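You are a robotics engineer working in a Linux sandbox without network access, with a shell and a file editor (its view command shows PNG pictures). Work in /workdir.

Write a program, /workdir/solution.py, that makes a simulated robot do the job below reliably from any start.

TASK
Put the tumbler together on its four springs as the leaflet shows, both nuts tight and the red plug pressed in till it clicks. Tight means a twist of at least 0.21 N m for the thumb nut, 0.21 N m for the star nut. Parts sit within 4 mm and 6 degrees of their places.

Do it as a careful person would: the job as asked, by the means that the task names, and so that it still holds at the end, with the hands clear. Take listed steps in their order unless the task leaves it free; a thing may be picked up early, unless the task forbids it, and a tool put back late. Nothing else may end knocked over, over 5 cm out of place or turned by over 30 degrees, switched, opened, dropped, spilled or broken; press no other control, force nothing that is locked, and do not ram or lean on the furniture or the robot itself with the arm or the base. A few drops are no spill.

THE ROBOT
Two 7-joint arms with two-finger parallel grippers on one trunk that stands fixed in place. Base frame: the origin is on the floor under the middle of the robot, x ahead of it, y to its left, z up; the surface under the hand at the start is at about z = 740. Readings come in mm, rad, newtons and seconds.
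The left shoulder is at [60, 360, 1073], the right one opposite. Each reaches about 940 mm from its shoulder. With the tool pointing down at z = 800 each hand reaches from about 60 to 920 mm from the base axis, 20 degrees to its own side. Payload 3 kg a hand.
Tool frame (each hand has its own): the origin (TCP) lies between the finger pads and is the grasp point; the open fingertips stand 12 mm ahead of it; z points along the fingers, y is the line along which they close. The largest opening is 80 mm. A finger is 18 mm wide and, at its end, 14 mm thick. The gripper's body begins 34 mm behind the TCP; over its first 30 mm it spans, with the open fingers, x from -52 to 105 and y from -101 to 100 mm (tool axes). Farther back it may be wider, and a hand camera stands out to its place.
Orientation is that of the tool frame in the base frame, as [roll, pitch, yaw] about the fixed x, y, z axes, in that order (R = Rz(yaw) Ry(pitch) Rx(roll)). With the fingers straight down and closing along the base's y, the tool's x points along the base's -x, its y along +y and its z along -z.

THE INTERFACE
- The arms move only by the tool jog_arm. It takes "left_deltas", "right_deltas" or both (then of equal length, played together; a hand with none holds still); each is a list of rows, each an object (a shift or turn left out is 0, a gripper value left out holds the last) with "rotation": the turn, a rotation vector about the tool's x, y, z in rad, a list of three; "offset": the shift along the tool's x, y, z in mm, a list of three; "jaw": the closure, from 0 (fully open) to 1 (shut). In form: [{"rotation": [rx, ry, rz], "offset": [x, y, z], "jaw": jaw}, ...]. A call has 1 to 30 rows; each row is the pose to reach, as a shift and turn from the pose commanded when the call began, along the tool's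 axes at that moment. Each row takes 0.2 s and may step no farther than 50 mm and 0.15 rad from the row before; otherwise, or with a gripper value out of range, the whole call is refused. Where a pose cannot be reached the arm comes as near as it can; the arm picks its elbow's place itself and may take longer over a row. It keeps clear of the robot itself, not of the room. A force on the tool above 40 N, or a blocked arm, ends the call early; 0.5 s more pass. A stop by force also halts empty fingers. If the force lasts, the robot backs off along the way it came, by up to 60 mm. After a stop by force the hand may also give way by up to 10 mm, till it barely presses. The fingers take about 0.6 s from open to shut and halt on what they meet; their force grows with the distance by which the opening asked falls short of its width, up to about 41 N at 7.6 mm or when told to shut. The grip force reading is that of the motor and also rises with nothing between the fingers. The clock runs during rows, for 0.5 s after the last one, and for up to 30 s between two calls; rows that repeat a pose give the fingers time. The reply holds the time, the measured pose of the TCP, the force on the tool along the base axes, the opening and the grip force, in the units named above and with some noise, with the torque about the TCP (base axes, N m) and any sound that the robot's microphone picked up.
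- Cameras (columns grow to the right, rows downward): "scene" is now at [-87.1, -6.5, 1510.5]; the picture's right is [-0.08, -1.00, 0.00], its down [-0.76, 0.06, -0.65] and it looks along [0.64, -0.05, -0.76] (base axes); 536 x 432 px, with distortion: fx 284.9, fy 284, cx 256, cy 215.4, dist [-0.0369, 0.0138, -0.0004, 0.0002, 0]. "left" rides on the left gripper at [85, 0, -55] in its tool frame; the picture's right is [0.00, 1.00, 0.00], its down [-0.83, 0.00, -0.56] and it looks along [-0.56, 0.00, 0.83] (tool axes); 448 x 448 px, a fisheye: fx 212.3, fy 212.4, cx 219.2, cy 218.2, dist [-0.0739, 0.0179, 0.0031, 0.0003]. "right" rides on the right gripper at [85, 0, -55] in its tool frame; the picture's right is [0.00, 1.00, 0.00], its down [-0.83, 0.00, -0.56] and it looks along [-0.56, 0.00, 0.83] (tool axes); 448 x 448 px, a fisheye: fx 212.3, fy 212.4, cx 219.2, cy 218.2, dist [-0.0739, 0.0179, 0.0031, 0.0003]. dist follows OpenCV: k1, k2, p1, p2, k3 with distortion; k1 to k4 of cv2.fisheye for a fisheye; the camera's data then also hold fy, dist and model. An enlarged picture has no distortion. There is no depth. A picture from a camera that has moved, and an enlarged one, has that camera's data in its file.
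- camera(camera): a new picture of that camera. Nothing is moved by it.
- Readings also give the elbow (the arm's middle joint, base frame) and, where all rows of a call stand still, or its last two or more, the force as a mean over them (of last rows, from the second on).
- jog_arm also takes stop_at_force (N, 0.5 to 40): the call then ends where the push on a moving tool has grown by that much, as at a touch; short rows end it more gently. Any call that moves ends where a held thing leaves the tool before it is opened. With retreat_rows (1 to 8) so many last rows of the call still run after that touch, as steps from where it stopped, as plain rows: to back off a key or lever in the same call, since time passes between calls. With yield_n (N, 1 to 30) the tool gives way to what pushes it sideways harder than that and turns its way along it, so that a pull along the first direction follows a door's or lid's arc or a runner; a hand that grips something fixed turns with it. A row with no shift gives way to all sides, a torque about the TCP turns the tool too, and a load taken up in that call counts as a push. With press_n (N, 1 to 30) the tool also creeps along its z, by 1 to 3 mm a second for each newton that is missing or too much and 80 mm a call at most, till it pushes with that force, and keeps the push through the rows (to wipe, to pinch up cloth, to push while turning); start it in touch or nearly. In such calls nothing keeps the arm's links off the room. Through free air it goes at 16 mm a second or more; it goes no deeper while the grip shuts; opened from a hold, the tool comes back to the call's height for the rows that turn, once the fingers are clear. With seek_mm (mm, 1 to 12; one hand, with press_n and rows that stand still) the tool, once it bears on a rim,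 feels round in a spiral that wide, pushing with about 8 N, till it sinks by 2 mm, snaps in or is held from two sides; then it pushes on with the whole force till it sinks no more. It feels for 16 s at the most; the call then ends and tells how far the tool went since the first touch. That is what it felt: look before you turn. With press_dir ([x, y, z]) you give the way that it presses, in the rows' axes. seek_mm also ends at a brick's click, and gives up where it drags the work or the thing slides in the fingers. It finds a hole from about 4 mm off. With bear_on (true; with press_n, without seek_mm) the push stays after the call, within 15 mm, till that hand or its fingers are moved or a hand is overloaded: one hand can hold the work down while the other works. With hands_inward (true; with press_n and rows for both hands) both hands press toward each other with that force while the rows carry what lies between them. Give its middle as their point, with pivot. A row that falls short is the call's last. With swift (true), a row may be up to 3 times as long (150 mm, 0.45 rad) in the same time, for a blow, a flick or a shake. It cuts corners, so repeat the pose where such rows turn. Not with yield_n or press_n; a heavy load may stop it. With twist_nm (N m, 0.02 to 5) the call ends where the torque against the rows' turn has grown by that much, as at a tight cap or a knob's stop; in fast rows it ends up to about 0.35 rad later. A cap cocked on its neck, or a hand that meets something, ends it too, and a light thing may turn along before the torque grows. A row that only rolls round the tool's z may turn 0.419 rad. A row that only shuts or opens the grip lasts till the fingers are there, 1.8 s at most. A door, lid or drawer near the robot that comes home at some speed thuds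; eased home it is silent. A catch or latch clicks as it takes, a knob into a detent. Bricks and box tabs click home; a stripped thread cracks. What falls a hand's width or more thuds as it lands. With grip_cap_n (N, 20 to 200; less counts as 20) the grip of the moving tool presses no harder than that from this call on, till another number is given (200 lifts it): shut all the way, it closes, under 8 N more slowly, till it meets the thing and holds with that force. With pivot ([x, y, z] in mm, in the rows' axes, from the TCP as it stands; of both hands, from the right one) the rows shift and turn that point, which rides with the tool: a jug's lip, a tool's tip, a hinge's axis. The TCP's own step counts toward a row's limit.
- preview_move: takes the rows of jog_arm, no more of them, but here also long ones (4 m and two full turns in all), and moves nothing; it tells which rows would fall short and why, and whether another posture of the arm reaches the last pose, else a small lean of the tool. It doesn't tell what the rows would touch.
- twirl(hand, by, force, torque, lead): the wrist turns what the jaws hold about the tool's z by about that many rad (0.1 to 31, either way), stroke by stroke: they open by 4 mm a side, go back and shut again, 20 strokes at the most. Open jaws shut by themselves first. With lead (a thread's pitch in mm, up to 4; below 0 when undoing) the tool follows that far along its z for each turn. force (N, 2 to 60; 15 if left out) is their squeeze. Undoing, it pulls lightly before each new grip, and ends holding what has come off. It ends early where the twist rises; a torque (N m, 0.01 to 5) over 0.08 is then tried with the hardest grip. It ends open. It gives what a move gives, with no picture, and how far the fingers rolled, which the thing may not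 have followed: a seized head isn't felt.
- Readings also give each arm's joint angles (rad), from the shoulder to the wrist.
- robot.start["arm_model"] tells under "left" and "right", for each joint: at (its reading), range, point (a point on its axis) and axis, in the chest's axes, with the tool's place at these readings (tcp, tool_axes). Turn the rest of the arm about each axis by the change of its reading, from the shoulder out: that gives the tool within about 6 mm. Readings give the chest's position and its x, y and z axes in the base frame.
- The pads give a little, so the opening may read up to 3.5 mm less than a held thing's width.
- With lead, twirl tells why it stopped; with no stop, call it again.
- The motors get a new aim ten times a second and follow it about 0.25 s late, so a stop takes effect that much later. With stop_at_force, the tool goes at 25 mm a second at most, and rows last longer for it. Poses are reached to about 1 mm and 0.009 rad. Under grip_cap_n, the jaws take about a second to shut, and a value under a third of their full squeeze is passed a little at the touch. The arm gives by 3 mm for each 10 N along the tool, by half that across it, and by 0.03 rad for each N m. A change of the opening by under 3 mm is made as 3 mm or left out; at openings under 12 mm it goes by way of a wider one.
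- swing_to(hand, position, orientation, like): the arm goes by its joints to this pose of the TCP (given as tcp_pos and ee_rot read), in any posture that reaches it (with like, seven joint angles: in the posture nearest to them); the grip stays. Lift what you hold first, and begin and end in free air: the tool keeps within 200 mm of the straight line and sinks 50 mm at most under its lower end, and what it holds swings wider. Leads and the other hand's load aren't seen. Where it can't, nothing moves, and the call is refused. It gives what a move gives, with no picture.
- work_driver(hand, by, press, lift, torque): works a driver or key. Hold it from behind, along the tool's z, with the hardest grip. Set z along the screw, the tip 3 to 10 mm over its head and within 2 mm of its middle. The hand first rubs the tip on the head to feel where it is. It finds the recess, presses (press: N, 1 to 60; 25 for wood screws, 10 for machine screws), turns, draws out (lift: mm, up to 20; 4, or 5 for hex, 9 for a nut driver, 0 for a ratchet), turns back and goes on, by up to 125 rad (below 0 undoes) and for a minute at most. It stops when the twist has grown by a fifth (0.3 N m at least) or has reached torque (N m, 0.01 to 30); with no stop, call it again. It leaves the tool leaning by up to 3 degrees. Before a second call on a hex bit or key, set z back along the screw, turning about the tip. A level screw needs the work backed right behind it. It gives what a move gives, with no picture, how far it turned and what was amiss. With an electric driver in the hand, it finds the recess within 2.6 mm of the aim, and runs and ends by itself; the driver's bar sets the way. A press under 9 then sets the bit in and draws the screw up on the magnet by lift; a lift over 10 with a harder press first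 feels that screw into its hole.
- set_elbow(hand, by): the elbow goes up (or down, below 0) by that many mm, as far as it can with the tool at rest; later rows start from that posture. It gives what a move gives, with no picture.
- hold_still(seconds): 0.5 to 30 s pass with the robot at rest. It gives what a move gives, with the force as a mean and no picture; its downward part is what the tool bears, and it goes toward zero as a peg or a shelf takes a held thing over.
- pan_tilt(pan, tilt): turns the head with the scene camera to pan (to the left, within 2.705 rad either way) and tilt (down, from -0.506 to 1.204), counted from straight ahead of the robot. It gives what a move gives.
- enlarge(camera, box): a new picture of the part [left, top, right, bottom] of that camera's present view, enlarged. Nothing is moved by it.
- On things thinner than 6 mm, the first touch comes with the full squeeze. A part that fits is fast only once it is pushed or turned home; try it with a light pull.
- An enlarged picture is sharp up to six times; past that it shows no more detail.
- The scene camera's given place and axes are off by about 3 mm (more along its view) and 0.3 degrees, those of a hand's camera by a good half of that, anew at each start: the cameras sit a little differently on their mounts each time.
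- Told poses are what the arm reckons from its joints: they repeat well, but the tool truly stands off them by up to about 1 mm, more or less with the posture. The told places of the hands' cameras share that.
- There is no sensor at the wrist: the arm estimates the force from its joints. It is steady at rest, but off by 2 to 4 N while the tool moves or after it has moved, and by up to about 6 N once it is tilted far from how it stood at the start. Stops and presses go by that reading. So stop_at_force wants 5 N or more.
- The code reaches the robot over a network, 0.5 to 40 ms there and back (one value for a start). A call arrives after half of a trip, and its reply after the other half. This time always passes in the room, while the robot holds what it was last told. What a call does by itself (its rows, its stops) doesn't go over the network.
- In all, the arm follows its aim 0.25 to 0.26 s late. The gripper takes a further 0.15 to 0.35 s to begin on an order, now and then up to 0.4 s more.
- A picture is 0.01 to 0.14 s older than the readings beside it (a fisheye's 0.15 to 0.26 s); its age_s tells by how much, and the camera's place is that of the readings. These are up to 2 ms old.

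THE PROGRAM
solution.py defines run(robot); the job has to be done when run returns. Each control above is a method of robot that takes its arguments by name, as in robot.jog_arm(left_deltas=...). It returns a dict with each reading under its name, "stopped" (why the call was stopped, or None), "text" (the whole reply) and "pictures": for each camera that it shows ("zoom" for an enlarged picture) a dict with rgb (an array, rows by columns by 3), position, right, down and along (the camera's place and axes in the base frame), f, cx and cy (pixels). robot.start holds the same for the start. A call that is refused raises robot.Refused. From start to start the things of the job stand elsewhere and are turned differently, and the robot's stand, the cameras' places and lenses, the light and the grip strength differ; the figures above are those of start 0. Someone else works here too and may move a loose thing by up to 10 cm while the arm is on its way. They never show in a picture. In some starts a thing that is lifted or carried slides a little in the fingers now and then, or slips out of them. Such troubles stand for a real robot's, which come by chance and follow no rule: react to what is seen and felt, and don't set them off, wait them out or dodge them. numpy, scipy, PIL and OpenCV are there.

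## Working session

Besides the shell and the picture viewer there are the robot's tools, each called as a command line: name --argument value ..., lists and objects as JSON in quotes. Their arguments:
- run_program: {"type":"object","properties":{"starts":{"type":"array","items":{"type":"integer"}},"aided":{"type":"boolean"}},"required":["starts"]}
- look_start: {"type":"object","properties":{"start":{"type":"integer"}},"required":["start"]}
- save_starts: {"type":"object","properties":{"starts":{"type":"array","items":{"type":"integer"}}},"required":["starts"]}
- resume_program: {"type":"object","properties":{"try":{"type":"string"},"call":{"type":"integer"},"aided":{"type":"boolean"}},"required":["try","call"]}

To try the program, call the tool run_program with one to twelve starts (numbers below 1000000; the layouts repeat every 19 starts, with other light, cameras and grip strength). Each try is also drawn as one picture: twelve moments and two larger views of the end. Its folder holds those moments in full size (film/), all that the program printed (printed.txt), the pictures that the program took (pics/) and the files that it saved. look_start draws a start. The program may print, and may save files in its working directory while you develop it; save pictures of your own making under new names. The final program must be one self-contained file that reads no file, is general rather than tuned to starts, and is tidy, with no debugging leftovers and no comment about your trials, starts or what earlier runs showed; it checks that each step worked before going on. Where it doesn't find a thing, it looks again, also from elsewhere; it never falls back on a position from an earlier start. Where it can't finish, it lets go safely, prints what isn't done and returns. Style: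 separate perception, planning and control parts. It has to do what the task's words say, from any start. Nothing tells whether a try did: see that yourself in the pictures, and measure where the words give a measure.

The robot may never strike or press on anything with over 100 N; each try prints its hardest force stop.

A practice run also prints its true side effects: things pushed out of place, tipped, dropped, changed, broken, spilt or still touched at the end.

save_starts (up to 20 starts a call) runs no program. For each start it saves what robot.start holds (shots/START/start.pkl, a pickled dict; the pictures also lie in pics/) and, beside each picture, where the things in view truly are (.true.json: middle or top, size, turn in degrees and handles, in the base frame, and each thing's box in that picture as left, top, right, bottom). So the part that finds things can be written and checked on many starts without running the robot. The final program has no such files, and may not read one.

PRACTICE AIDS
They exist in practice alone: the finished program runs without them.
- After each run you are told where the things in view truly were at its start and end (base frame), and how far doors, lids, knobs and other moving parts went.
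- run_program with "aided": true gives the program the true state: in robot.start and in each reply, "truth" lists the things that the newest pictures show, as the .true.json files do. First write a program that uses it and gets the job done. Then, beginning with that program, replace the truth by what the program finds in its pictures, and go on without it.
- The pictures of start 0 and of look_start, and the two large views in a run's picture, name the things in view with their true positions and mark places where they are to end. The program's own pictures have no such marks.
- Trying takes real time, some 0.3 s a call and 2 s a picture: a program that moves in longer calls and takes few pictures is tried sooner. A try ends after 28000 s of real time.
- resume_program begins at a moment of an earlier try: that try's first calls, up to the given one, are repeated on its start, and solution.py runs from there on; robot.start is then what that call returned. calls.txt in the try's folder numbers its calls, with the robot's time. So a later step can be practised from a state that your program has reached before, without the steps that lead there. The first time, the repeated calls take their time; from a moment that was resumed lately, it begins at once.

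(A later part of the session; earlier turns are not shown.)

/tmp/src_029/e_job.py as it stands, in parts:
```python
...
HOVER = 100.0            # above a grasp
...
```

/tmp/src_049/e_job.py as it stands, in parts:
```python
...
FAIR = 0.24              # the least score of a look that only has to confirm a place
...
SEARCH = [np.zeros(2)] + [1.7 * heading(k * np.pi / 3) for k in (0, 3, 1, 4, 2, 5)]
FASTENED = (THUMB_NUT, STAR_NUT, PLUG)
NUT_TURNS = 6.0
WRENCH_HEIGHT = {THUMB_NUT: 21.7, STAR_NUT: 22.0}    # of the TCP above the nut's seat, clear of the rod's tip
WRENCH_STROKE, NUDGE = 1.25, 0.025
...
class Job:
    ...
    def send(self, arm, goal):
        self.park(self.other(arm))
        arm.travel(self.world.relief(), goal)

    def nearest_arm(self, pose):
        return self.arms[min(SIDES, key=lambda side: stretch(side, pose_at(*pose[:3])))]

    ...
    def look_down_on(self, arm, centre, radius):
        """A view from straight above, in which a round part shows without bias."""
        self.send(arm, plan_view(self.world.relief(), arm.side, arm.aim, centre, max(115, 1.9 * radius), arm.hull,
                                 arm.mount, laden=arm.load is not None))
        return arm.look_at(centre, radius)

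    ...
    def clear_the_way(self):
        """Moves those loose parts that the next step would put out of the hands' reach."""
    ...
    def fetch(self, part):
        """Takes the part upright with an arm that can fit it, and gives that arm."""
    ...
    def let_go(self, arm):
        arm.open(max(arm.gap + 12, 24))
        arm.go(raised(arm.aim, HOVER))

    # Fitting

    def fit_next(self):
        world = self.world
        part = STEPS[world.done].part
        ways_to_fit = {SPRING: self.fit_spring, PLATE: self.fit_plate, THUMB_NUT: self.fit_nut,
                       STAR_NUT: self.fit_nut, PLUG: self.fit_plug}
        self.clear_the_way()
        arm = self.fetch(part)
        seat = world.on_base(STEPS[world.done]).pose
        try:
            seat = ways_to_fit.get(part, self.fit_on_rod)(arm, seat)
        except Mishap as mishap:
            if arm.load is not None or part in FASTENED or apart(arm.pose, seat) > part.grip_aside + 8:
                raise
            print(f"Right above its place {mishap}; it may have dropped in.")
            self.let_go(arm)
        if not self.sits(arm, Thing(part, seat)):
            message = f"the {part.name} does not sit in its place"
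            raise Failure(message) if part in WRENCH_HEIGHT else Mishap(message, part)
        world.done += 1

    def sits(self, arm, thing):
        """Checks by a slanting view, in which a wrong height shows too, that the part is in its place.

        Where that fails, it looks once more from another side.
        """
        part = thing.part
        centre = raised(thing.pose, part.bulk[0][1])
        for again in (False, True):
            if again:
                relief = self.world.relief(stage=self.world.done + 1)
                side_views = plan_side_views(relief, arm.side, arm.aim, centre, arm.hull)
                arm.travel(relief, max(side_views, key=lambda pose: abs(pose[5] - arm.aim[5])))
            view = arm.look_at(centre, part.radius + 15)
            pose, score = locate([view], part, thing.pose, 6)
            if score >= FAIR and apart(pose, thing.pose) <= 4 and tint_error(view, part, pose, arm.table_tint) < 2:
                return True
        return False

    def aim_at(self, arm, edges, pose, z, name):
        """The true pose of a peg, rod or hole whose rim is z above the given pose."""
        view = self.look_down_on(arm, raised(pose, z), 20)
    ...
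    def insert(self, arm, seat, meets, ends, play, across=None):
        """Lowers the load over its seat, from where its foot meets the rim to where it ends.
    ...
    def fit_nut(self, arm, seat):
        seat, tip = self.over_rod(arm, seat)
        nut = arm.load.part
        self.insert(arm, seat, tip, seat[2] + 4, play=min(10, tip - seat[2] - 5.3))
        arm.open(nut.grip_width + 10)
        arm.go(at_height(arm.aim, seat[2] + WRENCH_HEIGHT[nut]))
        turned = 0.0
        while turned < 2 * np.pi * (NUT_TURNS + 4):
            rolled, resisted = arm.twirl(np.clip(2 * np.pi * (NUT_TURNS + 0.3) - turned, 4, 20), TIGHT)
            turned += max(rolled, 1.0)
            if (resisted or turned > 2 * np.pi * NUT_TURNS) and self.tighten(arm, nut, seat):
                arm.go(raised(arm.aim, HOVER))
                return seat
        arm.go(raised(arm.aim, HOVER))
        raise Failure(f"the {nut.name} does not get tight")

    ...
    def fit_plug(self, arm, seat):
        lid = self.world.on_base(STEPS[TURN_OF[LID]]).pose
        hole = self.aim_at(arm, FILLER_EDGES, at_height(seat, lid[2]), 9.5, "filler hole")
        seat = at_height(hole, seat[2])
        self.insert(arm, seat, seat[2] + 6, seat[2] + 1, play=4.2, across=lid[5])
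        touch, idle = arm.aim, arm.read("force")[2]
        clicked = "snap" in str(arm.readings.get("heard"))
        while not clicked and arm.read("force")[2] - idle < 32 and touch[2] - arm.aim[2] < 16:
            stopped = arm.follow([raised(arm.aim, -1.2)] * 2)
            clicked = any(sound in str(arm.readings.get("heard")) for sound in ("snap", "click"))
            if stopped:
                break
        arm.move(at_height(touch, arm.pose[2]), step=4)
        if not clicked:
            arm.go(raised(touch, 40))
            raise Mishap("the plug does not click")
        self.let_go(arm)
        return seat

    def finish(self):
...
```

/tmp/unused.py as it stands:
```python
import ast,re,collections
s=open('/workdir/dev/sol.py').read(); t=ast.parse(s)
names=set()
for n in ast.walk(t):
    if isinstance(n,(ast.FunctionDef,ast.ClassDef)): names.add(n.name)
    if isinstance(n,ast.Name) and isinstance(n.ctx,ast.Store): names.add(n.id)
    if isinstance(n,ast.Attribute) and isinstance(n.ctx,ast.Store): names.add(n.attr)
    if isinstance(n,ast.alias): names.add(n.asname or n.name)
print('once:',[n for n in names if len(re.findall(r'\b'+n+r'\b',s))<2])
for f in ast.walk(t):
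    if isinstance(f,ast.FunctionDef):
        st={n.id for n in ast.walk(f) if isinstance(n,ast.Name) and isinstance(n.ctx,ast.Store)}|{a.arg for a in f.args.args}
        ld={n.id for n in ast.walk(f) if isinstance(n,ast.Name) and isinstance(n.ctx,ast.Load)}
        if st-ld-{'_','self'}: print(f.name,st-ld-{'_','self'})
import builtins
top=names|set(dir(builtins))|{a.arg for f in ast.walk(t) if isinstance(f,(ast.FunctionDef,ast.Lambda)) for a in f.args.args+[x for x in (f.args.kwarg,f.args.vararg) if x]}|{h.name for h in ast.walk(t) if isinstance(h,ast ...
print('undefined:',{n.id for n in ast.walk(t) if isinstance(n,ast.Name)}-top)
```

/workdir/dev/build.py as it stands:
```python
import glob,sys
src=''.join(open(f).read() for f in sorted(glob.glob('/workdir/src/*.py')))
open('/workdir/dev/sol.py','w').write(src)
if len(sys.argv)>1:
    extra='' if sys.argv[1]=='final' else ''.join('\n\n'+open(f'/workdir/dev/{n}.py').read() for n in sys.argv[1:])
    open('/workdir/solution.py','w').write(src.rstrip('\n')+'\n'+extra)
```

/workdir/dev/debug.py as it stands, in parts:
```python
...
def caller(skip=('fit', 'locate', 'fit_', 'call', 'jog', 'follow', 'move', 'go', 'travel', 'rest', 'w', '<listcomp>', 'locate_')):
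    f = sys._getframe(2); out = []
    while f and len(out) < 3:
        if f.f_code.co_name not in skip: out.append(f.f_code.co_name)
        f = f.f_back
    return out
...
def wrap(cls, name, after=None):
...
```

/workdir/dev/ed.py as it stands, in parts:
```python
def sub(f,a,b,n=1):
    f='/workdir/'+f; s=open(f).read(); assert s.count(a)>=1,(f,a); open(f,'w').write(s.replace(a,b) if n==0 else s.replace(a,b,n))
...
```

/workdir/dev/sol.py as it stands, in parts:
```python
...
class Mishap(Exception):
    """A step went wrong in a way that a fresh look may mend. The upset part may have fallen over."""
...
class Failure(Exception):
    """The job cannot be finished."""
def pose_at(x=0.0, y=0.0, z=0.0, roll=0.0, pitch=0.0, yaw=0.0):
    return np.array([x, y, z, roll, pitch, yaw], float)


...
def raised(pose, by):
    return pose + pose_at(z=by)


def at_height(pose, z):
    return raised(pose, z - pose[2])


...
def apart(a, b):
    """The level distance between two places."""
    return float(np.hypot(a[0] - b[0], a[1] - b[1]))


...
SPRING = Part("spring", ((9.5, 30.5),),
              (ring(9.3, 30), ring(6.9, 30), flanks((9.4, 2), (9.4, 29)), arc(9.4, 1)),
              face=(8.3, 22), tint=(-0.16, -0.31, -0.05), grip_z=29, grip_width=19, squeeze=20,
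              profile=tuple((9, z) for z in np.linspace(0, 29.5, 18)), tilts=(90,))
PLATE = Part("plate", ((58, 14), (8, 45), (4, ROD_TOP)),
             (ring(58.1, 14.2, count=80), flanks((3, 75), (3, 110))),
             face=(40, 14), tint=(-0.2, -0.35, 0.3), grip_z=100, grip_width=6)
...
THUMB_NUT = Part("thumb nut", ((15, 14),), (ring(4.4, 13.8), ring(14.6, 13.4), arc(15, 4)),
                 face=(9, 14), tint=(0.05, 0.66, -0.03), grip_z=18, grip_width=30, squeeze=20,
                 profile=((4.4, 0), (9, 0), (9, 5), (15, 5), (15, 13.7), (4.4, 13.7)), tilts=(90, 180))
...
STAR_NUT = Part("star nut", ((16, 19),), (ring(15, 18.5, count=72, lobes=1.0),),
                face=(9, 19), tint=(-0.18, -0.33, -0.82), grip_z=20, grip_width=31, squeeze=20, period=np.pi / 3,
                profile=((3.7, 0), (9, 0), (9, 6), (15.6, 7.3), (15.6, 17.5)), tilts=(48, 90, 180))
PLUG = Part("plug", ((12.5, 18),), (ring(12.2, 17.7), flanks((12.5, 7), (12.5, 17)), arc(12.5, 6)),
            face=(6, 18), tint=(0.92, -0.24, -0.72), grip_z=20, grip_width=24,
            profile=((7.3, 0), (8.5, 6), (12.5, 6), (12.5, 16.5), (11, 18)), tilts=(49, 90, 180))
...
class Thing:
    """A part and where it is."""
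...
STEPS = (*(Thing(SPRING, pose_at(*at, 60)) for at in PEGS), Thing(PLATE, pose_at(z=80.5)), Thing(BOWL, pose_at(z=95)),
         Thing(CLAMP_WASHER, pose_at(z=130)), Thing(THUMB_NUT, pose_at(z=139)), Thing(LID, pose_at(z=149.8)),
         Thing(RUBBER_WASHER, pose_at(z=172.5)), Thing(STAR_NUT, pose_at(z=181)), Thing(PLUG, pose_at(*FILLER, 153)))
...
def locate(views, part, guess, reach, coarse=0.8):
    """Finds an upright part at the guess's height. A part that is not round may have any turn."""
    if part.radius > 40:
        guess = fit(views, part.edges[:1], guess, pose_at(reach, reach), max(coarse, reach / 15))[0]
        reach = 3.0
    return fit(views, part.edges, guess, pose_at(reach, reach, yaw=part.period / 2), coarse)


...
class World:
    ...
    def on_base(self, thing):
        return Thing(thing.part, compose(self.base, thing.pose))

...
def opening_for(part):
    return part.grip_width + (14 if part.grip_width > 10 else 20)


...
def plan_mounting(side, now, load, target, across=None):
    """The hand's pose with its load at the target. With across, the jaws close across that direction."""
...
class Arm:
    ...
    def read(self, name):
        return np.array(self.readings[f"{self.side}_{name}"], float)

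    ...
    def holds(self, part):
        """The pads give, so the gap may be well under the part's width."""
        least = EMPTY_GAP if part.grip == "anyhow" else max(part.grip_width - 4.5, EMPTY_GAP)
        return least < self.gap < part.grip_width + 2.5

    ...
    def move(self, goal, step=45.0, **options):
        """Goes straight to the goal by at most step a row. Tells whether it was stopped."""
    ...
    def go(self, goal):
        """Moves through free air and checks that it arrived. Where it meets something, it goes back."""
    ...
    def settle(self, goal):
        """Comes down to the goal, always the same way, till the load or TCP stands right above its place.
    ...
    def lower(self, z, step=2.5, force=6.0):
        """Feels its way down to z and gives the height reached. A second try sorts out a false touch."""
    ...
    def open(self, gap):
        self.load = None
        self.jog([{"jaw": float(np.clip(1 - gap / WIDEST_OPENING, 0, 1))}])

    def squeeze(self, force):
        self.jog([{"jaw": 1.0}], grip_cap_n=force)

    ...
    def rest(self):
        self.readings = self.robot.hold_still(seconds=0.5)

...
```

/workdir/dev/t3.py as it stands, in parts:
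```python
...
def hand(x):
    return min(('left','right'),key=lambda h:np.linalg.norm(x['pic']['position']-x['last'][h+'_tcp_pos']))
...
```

View /tmp/v.png

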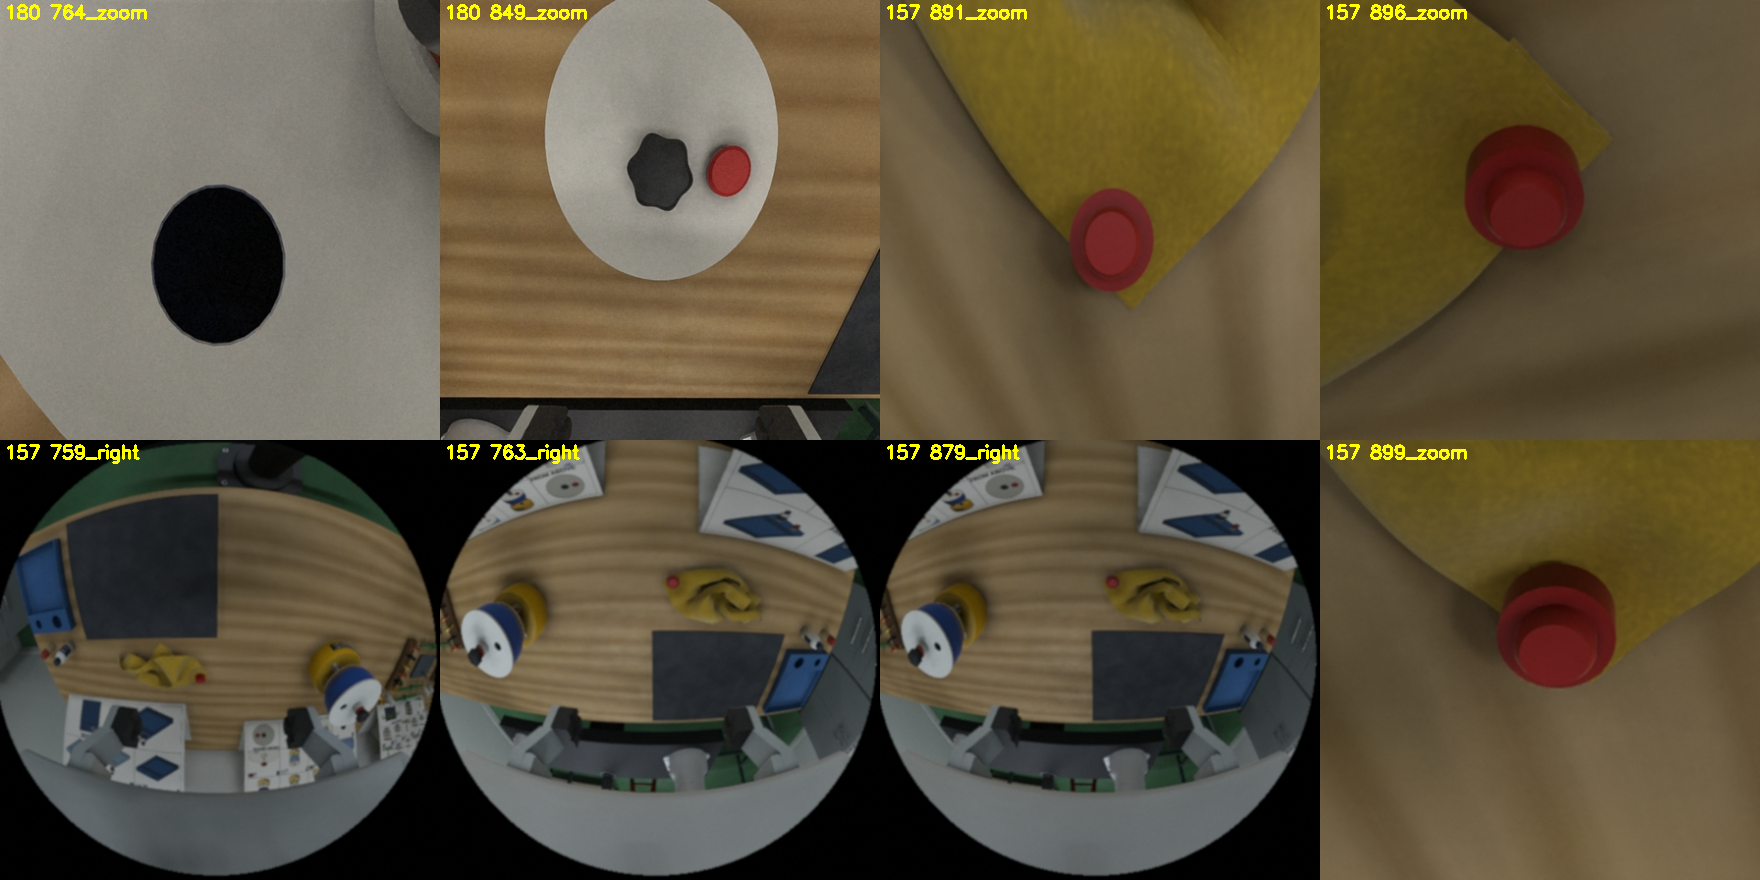

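```bash
cd /workdir && python - <<'E'
import sys; sys.path.insert(0,'dev')
from ed import *
f='src/e_job.py'
sub(f,'''FASTENED = (THUMB_NUT, STAR_NUT, PLUG)
NUT_TURNS = 6.0
''','''FASTENED = {THUMB_NUT: 6.0, STAR_NUT: 6.0, PLUG: 1.0}     # how far above its seat each rests till it is fastened
NUT_TURNS = 6.0
''',1)
s=open(f).read()
a=s.index('    def fit_next(self):'); b=s.index('    def sits(self, arm, thing):')
s=s[:a]+'''    def fit_next(self):
        world = self.world
        part, seat = STEPS[world.done].part, world.on_base(STEPS[world.done]).pose
        arm, seat = self.take_at_seat(part, seat) or self.bring(part, seat)
        if part is PLUG:
            self.press_in(arm)
        elif part in FASTENED:
            self.screw_down(arm, part, seat)
        if not self.sits(arm, Thing(part, seat)):
            message = f"the {part.name} does not sit in its place"
            raise Failure(message) if part in WRENCH_HEIGHT else Mishap(message, part)
        world.done += 1

    def bring(self, part, seat):
        """Fetches the part and sets it on its seat. Gives the arm, and the seat as that arm saw it."""
        ways_to_set = {SPRING: self.set_spring, PLATE: self.set_plate, THUMB_NUT: self.set_nut,
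                       STAR_NUT: self.set_nut, PLUG: self.set_plug}
        self.clear_the_way()
        arm = self.fetch(part)
        try:
            seat = ways_to_set.get(part, self.set_on_rod)(arm, seat)
        except Mishap as mishap:
            if arm.load is not None or part in FASTENED or apart(arm.pose, seat) > part.grip_aside + 8:
                raise
            print(f"Right above its place {mishap}; it may have dropped in.")
            self.let_go(arm)
        return arm, seat

    def take_at_seat(self, part, seat):
        """Grips a nut or plug that has slipped and dropped on to its seat. Gives what bring does, or else None."""
        if part not in FASTENED or part not in self.world.hints.upset:
            return None
        arm, loose = self.nearest_arm(seat), raised(seat, FASTENED[part])
        view = self.look_down_on(arm, raised(loose, part.height), part.radius + 20)
        loose, score = locate([view], part, loose, 6)
        if score < FAIR or apart(loose, seat) > 5 or tint_error(view, part, loose, arm.table_tint) > 2:
            return None
        load = Thing(part, pose_at(z=-part.grip_z))
        grip = plan_mounting(arm.side, arm.aim, load, loose, self.world.base[5] if part is PLUG else None)
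        arm.open(opening_for(part))
        self.send(arm, raised(grip, 40))
        if arm.settle(raised(grip, 14)) and arm.lower(grip[2]) < grip[2] + 2.5:
            arm.squeeze(part.squeeze)
        if not arm.holds(part):
            self.let_go(arm)
            return None
        arm.load, arm.taken_at = load, None
        return arm, at_height(loose, seat[2])

'''+s[b:]
for x in ('spring','plate','on_rod','nut','plug'): s=s.replace(f'def fit_{x}(',f'def set_{x}(')
open(f,'w').write(s)
sub(f,'''        nut = arm.load.part
        self.insert(arm, seat, tip, seat[2] + 4, play=min(10, tip - seat[2] - 5.3))
        arm.open(nut.grip_width + 10)
''','''        self.insert(arm, seat, tip, seat[2] + 4, play=min(10, tip - seat[2] - 5.3))
        return seat

    def screw_down(self, arm, nut, seat):
        arm.open(nut.grip_width + 10)
''',1)
sub(f,'''                arm.go(raised(arm.aim, HOVER))
                return seat
''','''                arm.go(raised(arm.aim, HOVER))
                return
''',1)
sub(f,'''        self.insert(arm, seat, seat[2] + 6, seat[2] + 1, play=4.2, across=lid[5])
        touch, idle''','''        self.insert(arm, seat, seat[2] + 6, seat[2] + FASTENED[PLUG], play=4.2, across=lid[5])
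        return seat

    def press_in(self, arm):
        touch, idle''',1)
sub(f,'''            raise Mishap("the plug does not click")
        self.let_go(arm)
        return seat
''','''            raise Mishap("the plug does not click")
        self.let_go(arm)
''',1)
E
grep -n "fit_" src/*.py; sed -n '/def set_nut/,/def tighten/p;/def set_plug/,/def finish/p' src/e_job.py
grep -h -B1 "open<fit_nut" runs/047_start12[4-8]/log.txt | cut -c1-110 | head -12
cat > dev/p8.py <<'E'
wrap(Job, 'take_at_seat', lambda job, r, *a: L('AT SEAT', a[0].name, r and r[1]) if a[0] in job.world.hints.upset else None)
_insert = Job.insert; DROPPED = set()
def insert_(self, arm, seat, meets, ends, play, across=None):
    part = arm.load.part
    if part not in FASTENED or part in DROPPED: return _insert(self, arm, seat, meets, ends, play, across)
    DROPPED.add(part); hand = plan_mounting(arm.side, arm.aim, arm.load, seat, across); above = hand[2] - seat[2]
    self.send(arm, at_height(hand, meets + above + 30)); arm.settle(at_height(hand, meets + above + 7))
    arm.move(at_height(arm.aim, meets + above + [3, -1.5][int(seat[0]) % 2]), 2.5)
    arm.open(arm.gap + 8); arm.rest()
    raise Mishap(f'the {part.name} was let fall', part)
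Job.insert = insert_
_t2 = tint_error
def tint_error(view, part, pose, tint):
    e = _t2(view, part, pose, tint)
    if caller()[0] == 'take_at_seat': L('TINT', part.name, f'{e:.2f}')
    return e
E
python dev/build.py debug p8 && python /tmp/unused.py; awk 'length>120{print FILENAME": "FNR}' src/*.py
```

```text
src/e_job.py:31:            self.retry(f"fit the {step.part.name}", self.fit_next)
src/e_job.py:325:    def fit_next(self):
    def set_nut(self, arm, seat):
        seat, tip = self.over_rod(arm, seat)
        self.insert(arm, seat, tip, seat[2] + 4, play=min(10, tip - seat[2] - 5.3))
        return seat

    def screw_down(self, arm, nut, seat):
        arm.open(nut.grip_width + 10)
        arm.go(at_height(arm.aim, seat[2] + WRENCH_HEIGHT[nut]))
        turned = 0.0
        while turned < 2 * np.pi * (NUT_TURNS + 4):
            rolled, resisted = arm.twirl(np.clip(2 * np.pi * (NUT_TURNS + 0.3) - turned, 4, 20), TIGHT)
            turned += max(rolled, 1.0)
            if (resisted or turned > 2 * np.pi * NUT_TURNS) and self.tighten(arm, nut, seat):
                arm.go(raised(arm.aim, HOVER))
                return
        arm.go(raised(arm.aim, HOVER))
        raise Failure(f"the {nut.name} does not get tight")

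    def tighten(self, arm, nut, seat):
    def set_plug(self, arm, seat):
        lid = self.world.on_base(STEPS[TURN_OF[LID]]).pose
        hole = self.aim_at(arm, FILLER_EDGES, at_height(seat, lid[2]), 9.5, "filler hole")
        seat = at_height(hole, seat[2])
        self.insert(arm, seat, seat[2] + 6, seat[2] + FASTENED[PLUG], play=4.2, across=lid[5])
        return seat

    def press_in(self, arm):
        touch, idle = arm.aim, arm.read("force")[2]
        clicked = "snap" in str(arm.readings.get("heard"))
        while not clicked and arm.read("force")[2] - idle < 32 and touch[2] - arm.aim[2] < 16:
            stopped = arm.follow([raised(arm.aim, -1.2)] * 2)
            clicked = any(sound in str(arm.readings.get("heard")) for sound in ("snap", "click"))
            if stopped:
                break
        arm.move(at_height(touch, arm.pose[2]), step=4)
        if not clicked:
            arm.go(raised(touch, 40))
            raise Mishap("the plug does not click")
        self.let_go(arm)

    def finish(self):
#555   . lower<insert<fit_nut r t=952 [639.4, -75.0, 905.9] [3.14 0.   2.79] q [0.46 0.48 0.   0.81] F [0.5, -
#556   . open<fit_nut<fit_next r t=953 [639.4, -75.1, 905.8] [3.14 0.   2.79] q [0.46 0.48 0.   0.81] F [0.2, 
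--
#702   . lower<insert<fit_nut r t=1295 [639.5, -74.6, 946.7] [-3.14 -0.    1.91] q [0.43 0.43 0.03 1.7 ] F [-0
#703   . open<fit_nut<fit_next r t=1296 [639.5, -74.6, 946.7] [-3.14 -0.    1.91] q [0.43 0.43 0.03 1.7 ] F [-
--
#429   . lower<insert<fit_nut r t=722 [685.5, 36.6, 904.9] [-3.14 -0.    0.77] q [ 0.14  0.88  0.61 -3.1 ] F [
#430   . open<fit_nut<fit_next r t=723 [685.5, 36.5, 904.8] [-3.14 -0.    0.77] q [ 0.14  0.88  0.61 -3.1 ] F 
--
#600   . lower<insert<fit_nut r t=1123 [684.3, 36.5, 946.9] [-3.14 -0.    0.69] q [ 0.29  0.76  0.39 -3.13] F 
#601   . open<fit_nut<fit_next r t=1124 [684.2, 36.5, 946.9] [-3.14 -0.    0.69] q [ 0.29  0.76  0.39 -3.13] F
--
once: []
undefined: set()
```

```bash
cd /workdir && sed -i 's/FASTENED = {THUMB_NUT: 6.0, STAR_NUT: 6.0/FASTENED = {THUMB_NUT: 7.0, STAR_NUT: 6.0/' src/e_job.py && python dev/build.py debug p8 && grep -n "^FASTENED" solution.py
```

```text
1234:FASTENED = {THUMB_NUT: 7.0, STAR_NUT: 6.0, PLUG: 1.0}     # how far above its seat each rests till it is fastened
```

run_program --starts '[134,135,180,139]' --aided true

```text
start 134: the program ran to its end; ended at 1480 s after 776 calls; force stops 0; side effects: none; picture: runs/051_start134/film.png
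truly, at the start (base frame, mm): tumbler base middle [629.0, -15.0, 776.0], turned 5.0 degrees; coil spring middle [701.0, -129.0, 755.0], turned -19.0 degrees; coil spring middle [753.0, -59.0, 755.0], turned -151.0 degrees; coil spring middle [753.0, 9.0, 755.0], turned -33.0 degrees; coil spring middle [724.0, -299.0, 755.0], turned -88.0 degrees; shaker plate middle [711.0, 166.0, 796.0], turned -98.0 degrees; tumbler bowl middle [389.0, 43.0, 770.0], turned 99.0 degrees; clamp washer middle [600.0, -140.0, 744.0], turned 7.0 degrees; tumbler lid middle [452.0, -211.0, 751.0], turned 55.0 degrees; rubber washer middle [896.0, -277.0, 744.0], turned -27.0 degrees; thumb nut middle [724.0, -188.0, 747.0], turned -67.0 degrees; star nut middle [634.0, -248.0, 749.0], turned 50.0 degrees; filler plug middle [366.0, -79.0, 749.0], turned -21.0 degrees; black fan pendant middle [541.0, 325.0, 770.0], turned -90.0 degrees; copper fan pendant middle [505.0, 325.0, 770.0], turned -90.0 degrees; gold fan pendant middle [577.0, 325.0, 770.0], turned -90.0 degrees
truly, at the end (base frame, mm): tumbler base middle [629.0, -15.0, 776.0], turned 5.0 degrees; coil spring middle [656.0, 17.0, 815.0], turned -43.0 degrees; shaker plate middle [629.0, -16.0, 877.0], turned 6.0 degrees; tumbler bowl middle [629.0, -15.0, 865.0], turned 64.0 degrees; tumbler lid middle [629.0, -16.0, 901.0], turned 7.0 degrees; rubber washer middle [628.0, -16.0, 917.0], turned -4.0 degrees; star nut middle [629.0, -16.0, 930.0], turned 2.0 degrees; filler plug middle [668.0, -11.0, 902.0], turned 18.0 degrees; rack foot middle [605.0, 530.0, 859.0], turned -90.0 degrees; hook bar middle [497.0, 530.0, 748.0], turned -90.0 degrees; cloth middle [596.0, -467.0, 756.0], its own corners [[550.0,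 -560.0, 752.0], [600.0, -549.0, 755.0], [592.0, -360.0, 741.0], [530.0, -453.0, 741.0]], 28% lying open; leaflet middle [819.0, -620.0, 873.0], turned -90.0 degrees; hook bar middle [711.0, 530.0, 748.0], turned -90.0 degrees; gold fan pendant middle [577.0, 325.0, 770.0], turned -90.0 degrees; black fan pendant middle [541.0, 325.0, 770.0], turned -90.0 degrees; copper fan pendant middle [613.0, 325.0, 770.0], turned -90.0 degrees
While trying to fit the thumb nut: the thumb nut was let fall.
While trying to fit the star nut: the star nut was let fall.
While trying to fit the plug: the plug was let fall.
The tumbler is put together.
calls 776 real 2176 fitted 12

start 135: the program ran to its end; ended at 2022 s after 1025 calls; force stops 0; side effects: none; picture: runs/051_start135/film.png
truly, at the start (base frame, mm): tumbler base middle [734.0, 64.0, 776.0], turned -78.0 degrees; coil spring middle [532.0, 112.0, 755.0], turned -140.0 degrees; coil spring middle [780.0, -67.0, 755.0], turned 85.0 degrees; coil spring middle [854.0, 81.0, 755.0], turned -39.0 degrees; coil spring middle [616.0, 103.0, 755.0], turned -2.0 degrees; shaker plate middle [792.0, 300.0, 796.0], turned 87.0 degrees; tumbler bowl middle [616.0, 263.0, 770.0], turned -35.0 degrees; clamp washer middle [528.0, -96.0, 744.0], turned 93.0 degrees; tumbler lid middle [655.0, -115.0, 751.0], turned -90.0 degrees; rubber washer middle [823.0, -183.0, 744.0], turned 13.0 degrees; thumb nut middle [832.0, -69.0, 747.0], turned -102.0 degrees; star nut middle [770.0, -248.0, 749.0], turned 49.0 degrees; filler plug middle [474.0, 129.0, 749.0], turned 171.0 degrees; copper fan pendant middle [605.0, 425.0, 770.0], turned -90.0 degrees; black fan pendant middle [641.0, 425.0, 770.0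], turned -90.0 degrees; gold fan pendant middle [677.0, 425.0, 770.0], turned -90.0 degrees
truly, at the end (base frame, mm): tumbler base middle [734.0, 64.0, 776.0], turned -78.0 degrees; shaker plate middle [734.0, 64.0, 877.0], turned 100.0 degrees; tumbler bowl middle [734.0, 65.0, 865.0], turned -99.0 degrees; tumbler lid middle [734.0, 64.0, 901.0], turned -78.0 degrees; rubber washer middle [734.0, 64.0, 917.0], turned 25.0 degrees; star nut middle [734.0, 64.0, 930.0], turned -29.0 degrees; filler plug middle [742.0, 25.0, 902.0], turned -155.0 degrees; hook bar middle [597.0, 630.0, 748.0], turned -90.0 degrees; copper fan pendant middle [605.0, 425.0, 770.0], turned -90.0 degrees; black fan pendant middle [641.0, 425.0, 770.0], turned -90.0 degrees; gold fan pendant middle [677.0, 425.0, 770.0], turned -90.0 degrees; rack foot middle [705.0, 630.0, 859.0], turned -90.0 degrees; copper fan pendant middle [713.0, 425.0, 770.0], turned -90.0 degrees; black fan pendant middle [749.0, 425.0, 770.0], turned -90.0 degrees; cloth middle [696.0, -367.0, 756.0], its own corners [[649.0, -460.0, 752.0], [700.0, -449.0, 755.0], [692.0, -260.0, 741.0], [630.0, -353.0, 741.0]], 28% lying open; gold fan pendant middle [785.0, 425.0, 770.0], turned -90.0 degrees
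While trying to fit the bowl: the bowl slipped out of the fingers.
While trying to fit the thumb nut: the thumb nut was let fall.
While trying to fit the star nut: the star nut slipped out of the fingers.
While trying to fit the star nut: the star nut was let fall.
While trying to fit the plug: the plug was let fall.
The tumbler is put together.
calls 1025 real 2763 fitted 12

start 180: the program ran to its end; ended at 1702 s after 925 calls; force stops 0; side effects: none; picture: runs/051_start180/film.png
truly, at the start (base frame, mm): tumbler base middle [590.0, -75.0, 776.0], turned -90.0 degrees; coil spring middle [720.0, -76.0, 755.0], turned -61.0 degrees; coil spring middle [705.0, -20.0, 755.0], turned 106.0 degrees; coil spring middle [489.0, -130.0, 755.0], turned 156.0 degrees; coil spring middle [708.0, -271.0, 755.0], turned -16.0 degrees; shaker plate middle [707.0, 104.0, 796.0], turned -85.0 degrees; tumbler bowl middle [479.0, 131.0, 770.0], turned 154.0 degrees; clamp washer middle [745.0, -215.0, 744.0], turned -96.0 degrees; tumbler lid middle [375.0, -257.0, 751.0], turned -106.0 degrees; rubber washer middle [556.0, -243.0, 744.0], turned -83.0 degrees; thumb nut middle [615.0, -256.0, 747.0], turned 10.0 degrees; star nut middle [801.0, -423.0, 749.0], turned -6.0 degrees; filler plug middle [759.0, -359.0, 749.0], turned 178.0 degrees; gold fan pendant middle [685.0, 275.0, 770.0], turned -90.0 degrees; black fan pendant middle [649.0, 275.0, 770.0], turned -90.0 degrees; eye nut middle [750.0, 245.0, 764.0], turned -90.0 degrees
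truly, at the end (base frame, mm): tumbler base middle [590.0, -75.0, 776.0], turned -90.0 degrees; coil spring middle [620.0, -46.0, 815.0], turned 21.0 degrees; shaker plate middle [590.0, -75.0, 877.0], turned -2.0 degrees; tumbler bowl middle [590.0, -74.0, 865.0], turned 73.0 degrees; tumbler lid middle [591.0, -75.0, 901.0], turned -90.0 degrees; rubber washer middle [590.0, -75.0, 917.0], turned -96.0 degrees; star nut middle [590.0, -75.0, 930.0], turned -43.0 degrees; filler plug middle [591.0, -115.0, 902.0], turned -166.0 degrees; cloth middle [596.0, -517.0, 756.0], its own corners [[550.0, -610.0, 752.0], [600.0, -599.0, 755.0], [592.0, -410.0, 741.0], [530.0, -503.0, 741.0]], 28% lying open; rack foot middle [605.0, 480.0, 859.0], turned -90.0 degrees; hook bar middle [497.0, 480.0, 748.0], turned -90.0 degrees; leaflet middle [819.0, -670.0, 873.0], turned -90.0 degrees; hook bar middle [711.0, 480.0, 748.0], turned -90.0 degrees; hook bar middle [774.0, 480.0, 748.0], turned -90.0 degrees; gold fan pendant middle [577.0, 275.0, 770.0], turned -90.0 degrees; black fan pendant middle [541.0, 275.0, 770.0], turned -90.0 degrees
While trying to fit the thumb nut: the thumb nut slipped out of the fingers.
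While trying to fit the thumb nut: the thumb nut was let fall.
While trying to fit the star nut: the star nut was let fall.
While trying to fit the plug: the plug was let fall.
The tumbler is put together.
calls 925 real 2452 fitted 12

start 139: the program ran to its end; ended at 1508 s after 779 calls; force stops 0; side effects: none; picture: runs/051_start139/film.png
truly, at the start (base frame, mm): tumbler base middle [576.0, 53.0, 776.0], turned -88.0 degrees; coil spring middle [447.0, 153.0, 755.0], turned 148.0 degrees; coil spring middle [441.0, -68.0, 755.0], turned 80.0 degrees; coil spring middle [695.0, -288.0, 755.0], turned 97.0 degrees; coil spring middle [729.0, -135.0, 755.0], turned -142.0 degrees; shaker plate middle [703.0, 262.0, 796.0], turned -99.0 degrees; tumbler bowl middle [464.0, 279.0, 770.0], turned 119.0 degrees; clamp washer middle [379.0, 94.0, 744.0], turned -80.0 degrees; tumbler lid middle [572.0, -122.0, 751.0], turned -84.0 degrees; rubber washer middle [718.0, -187.0, 744.0], turned 156.0 degrees; thumb nut middle [759.0, -76.0, 747.0], turned 103.0 degrees; star nut middle [797.0, -244.0, 749.0], turned 9.0 degrees; filler plug middle [450.0, 93.0, 749.0], turned 109.0 degrees; gold fan pendant middle [577.0, 425.0, 770.0], turned -90.0 degrees; black fan pendant middle [541.0, 425.0, 770.0], turned -90.0 degrees; copper fan pendant middle [613.0, 425.0, 770.0], turned -90.0 degrees
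truly, at the end (base frame, mm): tumbler base middle [576.0, 53.0, 776.0], turned -89.0 degrees; shaker plate middle [576.0, 53.0, 877.0], turned 179.0 degrees; tumbler bowl middle [576.0, 54.0, 865.0], turned 26.0 degrees; tumbler lid middle [576.0, 53.0, 901.0], turned -89.0 degrees; rubber washer middle [576.0, 53.0, 917.0], turned 16.0 degrees; star nut middle [576.0, 53.0, 930.0], turned -45.0 degrees; filler plug middle [577.0, 13.0, 902.0], turned 30.0 degrees; rack foot middle [605.0, 630.0, 859.0], turned -90.0 degrees; gold fan pendant middle [577.0, 425.0, 770.0], turned -90.0 degrees; black fan pendant middle [541.0, 425.0, 770.0], turned -90.0 degrees; copper fan pendant middle [613.0, 425.0, 770.0], turned -90.0 degrees; copper fan pendant middle [505.0, 425.0, 770.0], turned -90.0 degrees; hook bar middle [497.0, 630.0, 748.0], turned -90.0 degrees; black fan pendant middle [649.0, 425.0, 770.0], turned -90.0 degrees; leaflet middle [819.0, -520.0, 873.0], turned -90.0 degrees; gold fan pendant middle [685.0, 425.0, 770.0], turned -90.0 degrees
While trying to fit the thumb nut: the thumb nut was let fall.
While trying to fit the star nut: the star nut was let fall.
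While trying to fit the plug: the plug was let fall.
The tumbler is put together.
calls 779 real 2114 fitted 12
```

```bash
cd /workdir; for d in runs/051_*; do echo $d; grep -h "take_at_seat<fit_next.*s=\|AT SEAT" $d/log.txt | grep -v "  \. " | sed 's/take_at_seat<fit_next<retry//; s/ d \[[^]]*\]//' | cut -c1-135; grep -h -B1 "AT SEAT.*None" $d/log.txt | grep TINT; grep STATE $d/log.txt | tail -1 | grep -o "\(clamp\|thumb\)[^/]*"; grep -c "snap\|click" $d/log.txt; done; python dev/build.py final && python /tmp/unused.py; awk 'length>120{print FILENAME": "FNR}' solution.py; grep -c "Dbg\|pickle\|truth" solution.py; cp -r src /tmp/src_052; cp solution.py /tmp/solution_052.py
```

```text
runs/051_start134
#419 FIT THUMB_NUT  [628.26 -12.88 886.6    0.     0.     0.1 ] s=0.85 err [-0.74  1.12  0.6 ] yaw 6/-73 tilt 0
#431 AT SEAT thumb nut [628.26 -12.88 879.6    0.     0.     0.1 ]
#633 FIT STAR_NUT  [628.02 -15.36 927.6    0.     0.    -0.25] s=0.73 err [0.02 0.64 1.1 ] yaw -15/45 tilt 0
#640 AT SEAT star nut [628.02 -15.36 921.6    0.     0.    -0.25]
#748 FIT PLUG  [668.28 -11.18 894.6    0.     0.     0.1 ] s=0.75 err [-0.72  0.82  0.6 ] yaw 6/15 tilt 0
#759 AT SEAT plug [668.28 -11.18 893.6    0.     0.     0.1 ]
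clamp washer:[628.0, -16.0, 874.0]
thumb nut:[629.0, -16.0, 886.0]
1
runs/051_start135
#568 FIT THUMB_NUT  [734.29  64.58 886.2    0.     0.    -1.36] s=0.82 err [ 0.29 -0.42  0.2 ] yaw -78/-139 tilt 0
#576 AT SEAT thumb nut [734.29  64.58 879.2    0.     0.    -1.36]
#798 FIT STAR_NUT  [735.13  56.89 927.2    0.     0.    -1.33] s=0.18 err [ 94.13 155.89 187.7 ] yaw -76/47 tilt 0
#798 AT SEAT star nut None
#884 FIT STAR_NUT  [733.27  63.33 927.2    0.     0.    -1.71] s=0.73 err [0.27 0.33 0.7 ] yaw -98/22 tilt 0
#893 AT SEAT star nut [733.27  63.33 921.2    0.     0.    -1.71]
#996 FIT PLUG  [741.7   24.07 894.2    0.     0.    -1.36] s=0.73 err [-0.3   0.07  0.2 ] yaw -78/-157 tilt 0
#1007 AT SEAT plug [741.7   24.07 893.2    0.     0.    -1.36]
clamp washer:[734.0, 64.0, 874.0]
thumb nut:[734.0, 64.0, 886.0]
1
runs/051_start139
#430 FIT THUMB_NUT  [576.    54.11 886.2    0.     0.    -1.54] s=0.82 err [0.   0.11 0.2 ] yaw -88/84 tilt 0
#440 AT SEAT thumb nut [576.    54.11 879.2    0.     0.    -1.54]
#608 FIT STAR_NUT  [576.69  53.34 927.2    0.     0.    -1.89] s=0.69 err [0.69 0.34 0.7 ] yaw -108/12 tilt 0
#619 AT SEAT star nut [576.69  53.34 921.2    0.     0.    -1.89]
#751 FIT PLUG  [576.7   13.31 894.2    0.     0.    -1.54] s=0.76 err [-0.3   0.31  0.2 ] yaw -88/30 tilt 0
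#762 AT SEAT plug [576.7   13.31 893.2    0.     0.    -1.54]
clamp washer:[577.0, 54.0, 874.0]
thumb nut:[576.0, 53.0, 886.0]
1
runs/051_start180
#424 FIT THUMB_NUT  [589.98 -75.19 886.6    0.     0.    -1.57] s=0.62 err [-34.02 167.81 139.6 ] yaw -90/-32 tilt 90
#424 AT SEAT thumb nut None
#553 FIT THUMB_NUT  [590.17 -75.32 886.6    0.     0.    -1.57] s=0.86 err [ 0.17 -0.32  0.6 ] yaw -90/72 tilt 0
#564 AT SEAT thumb nut [590.17 -75.32 879.6    0.     0.    -1.57]
#772 FIT STAR_NUT  [590.13 -74.92 927.6    0.     0.    -1.91] s=0.73 err [0.13 0.08 1.1 ] yaw -109/10 tilt 0
#779 AT SEAT star nut [590.13 -74.92 921.6    0.     0.    -1.91]
#901 FIT PLUG  [ 590.37 -115.24  894.6     0.      0.     -1.57] s=0.79 err [ 0.37 -0.24  0.6 ] yaw -90/-165 tilt 0
#908 AT SEAT plug [ 590.37 -115.24  893.6     0.      0.     -1.57]
#424 TINT thumb nut 2.68
clamp washer:[590.0, -75.0, 874.0]
thumb nut:[590.0, -75.0, 886.0]
1
once: []
undefined: set()
0
```

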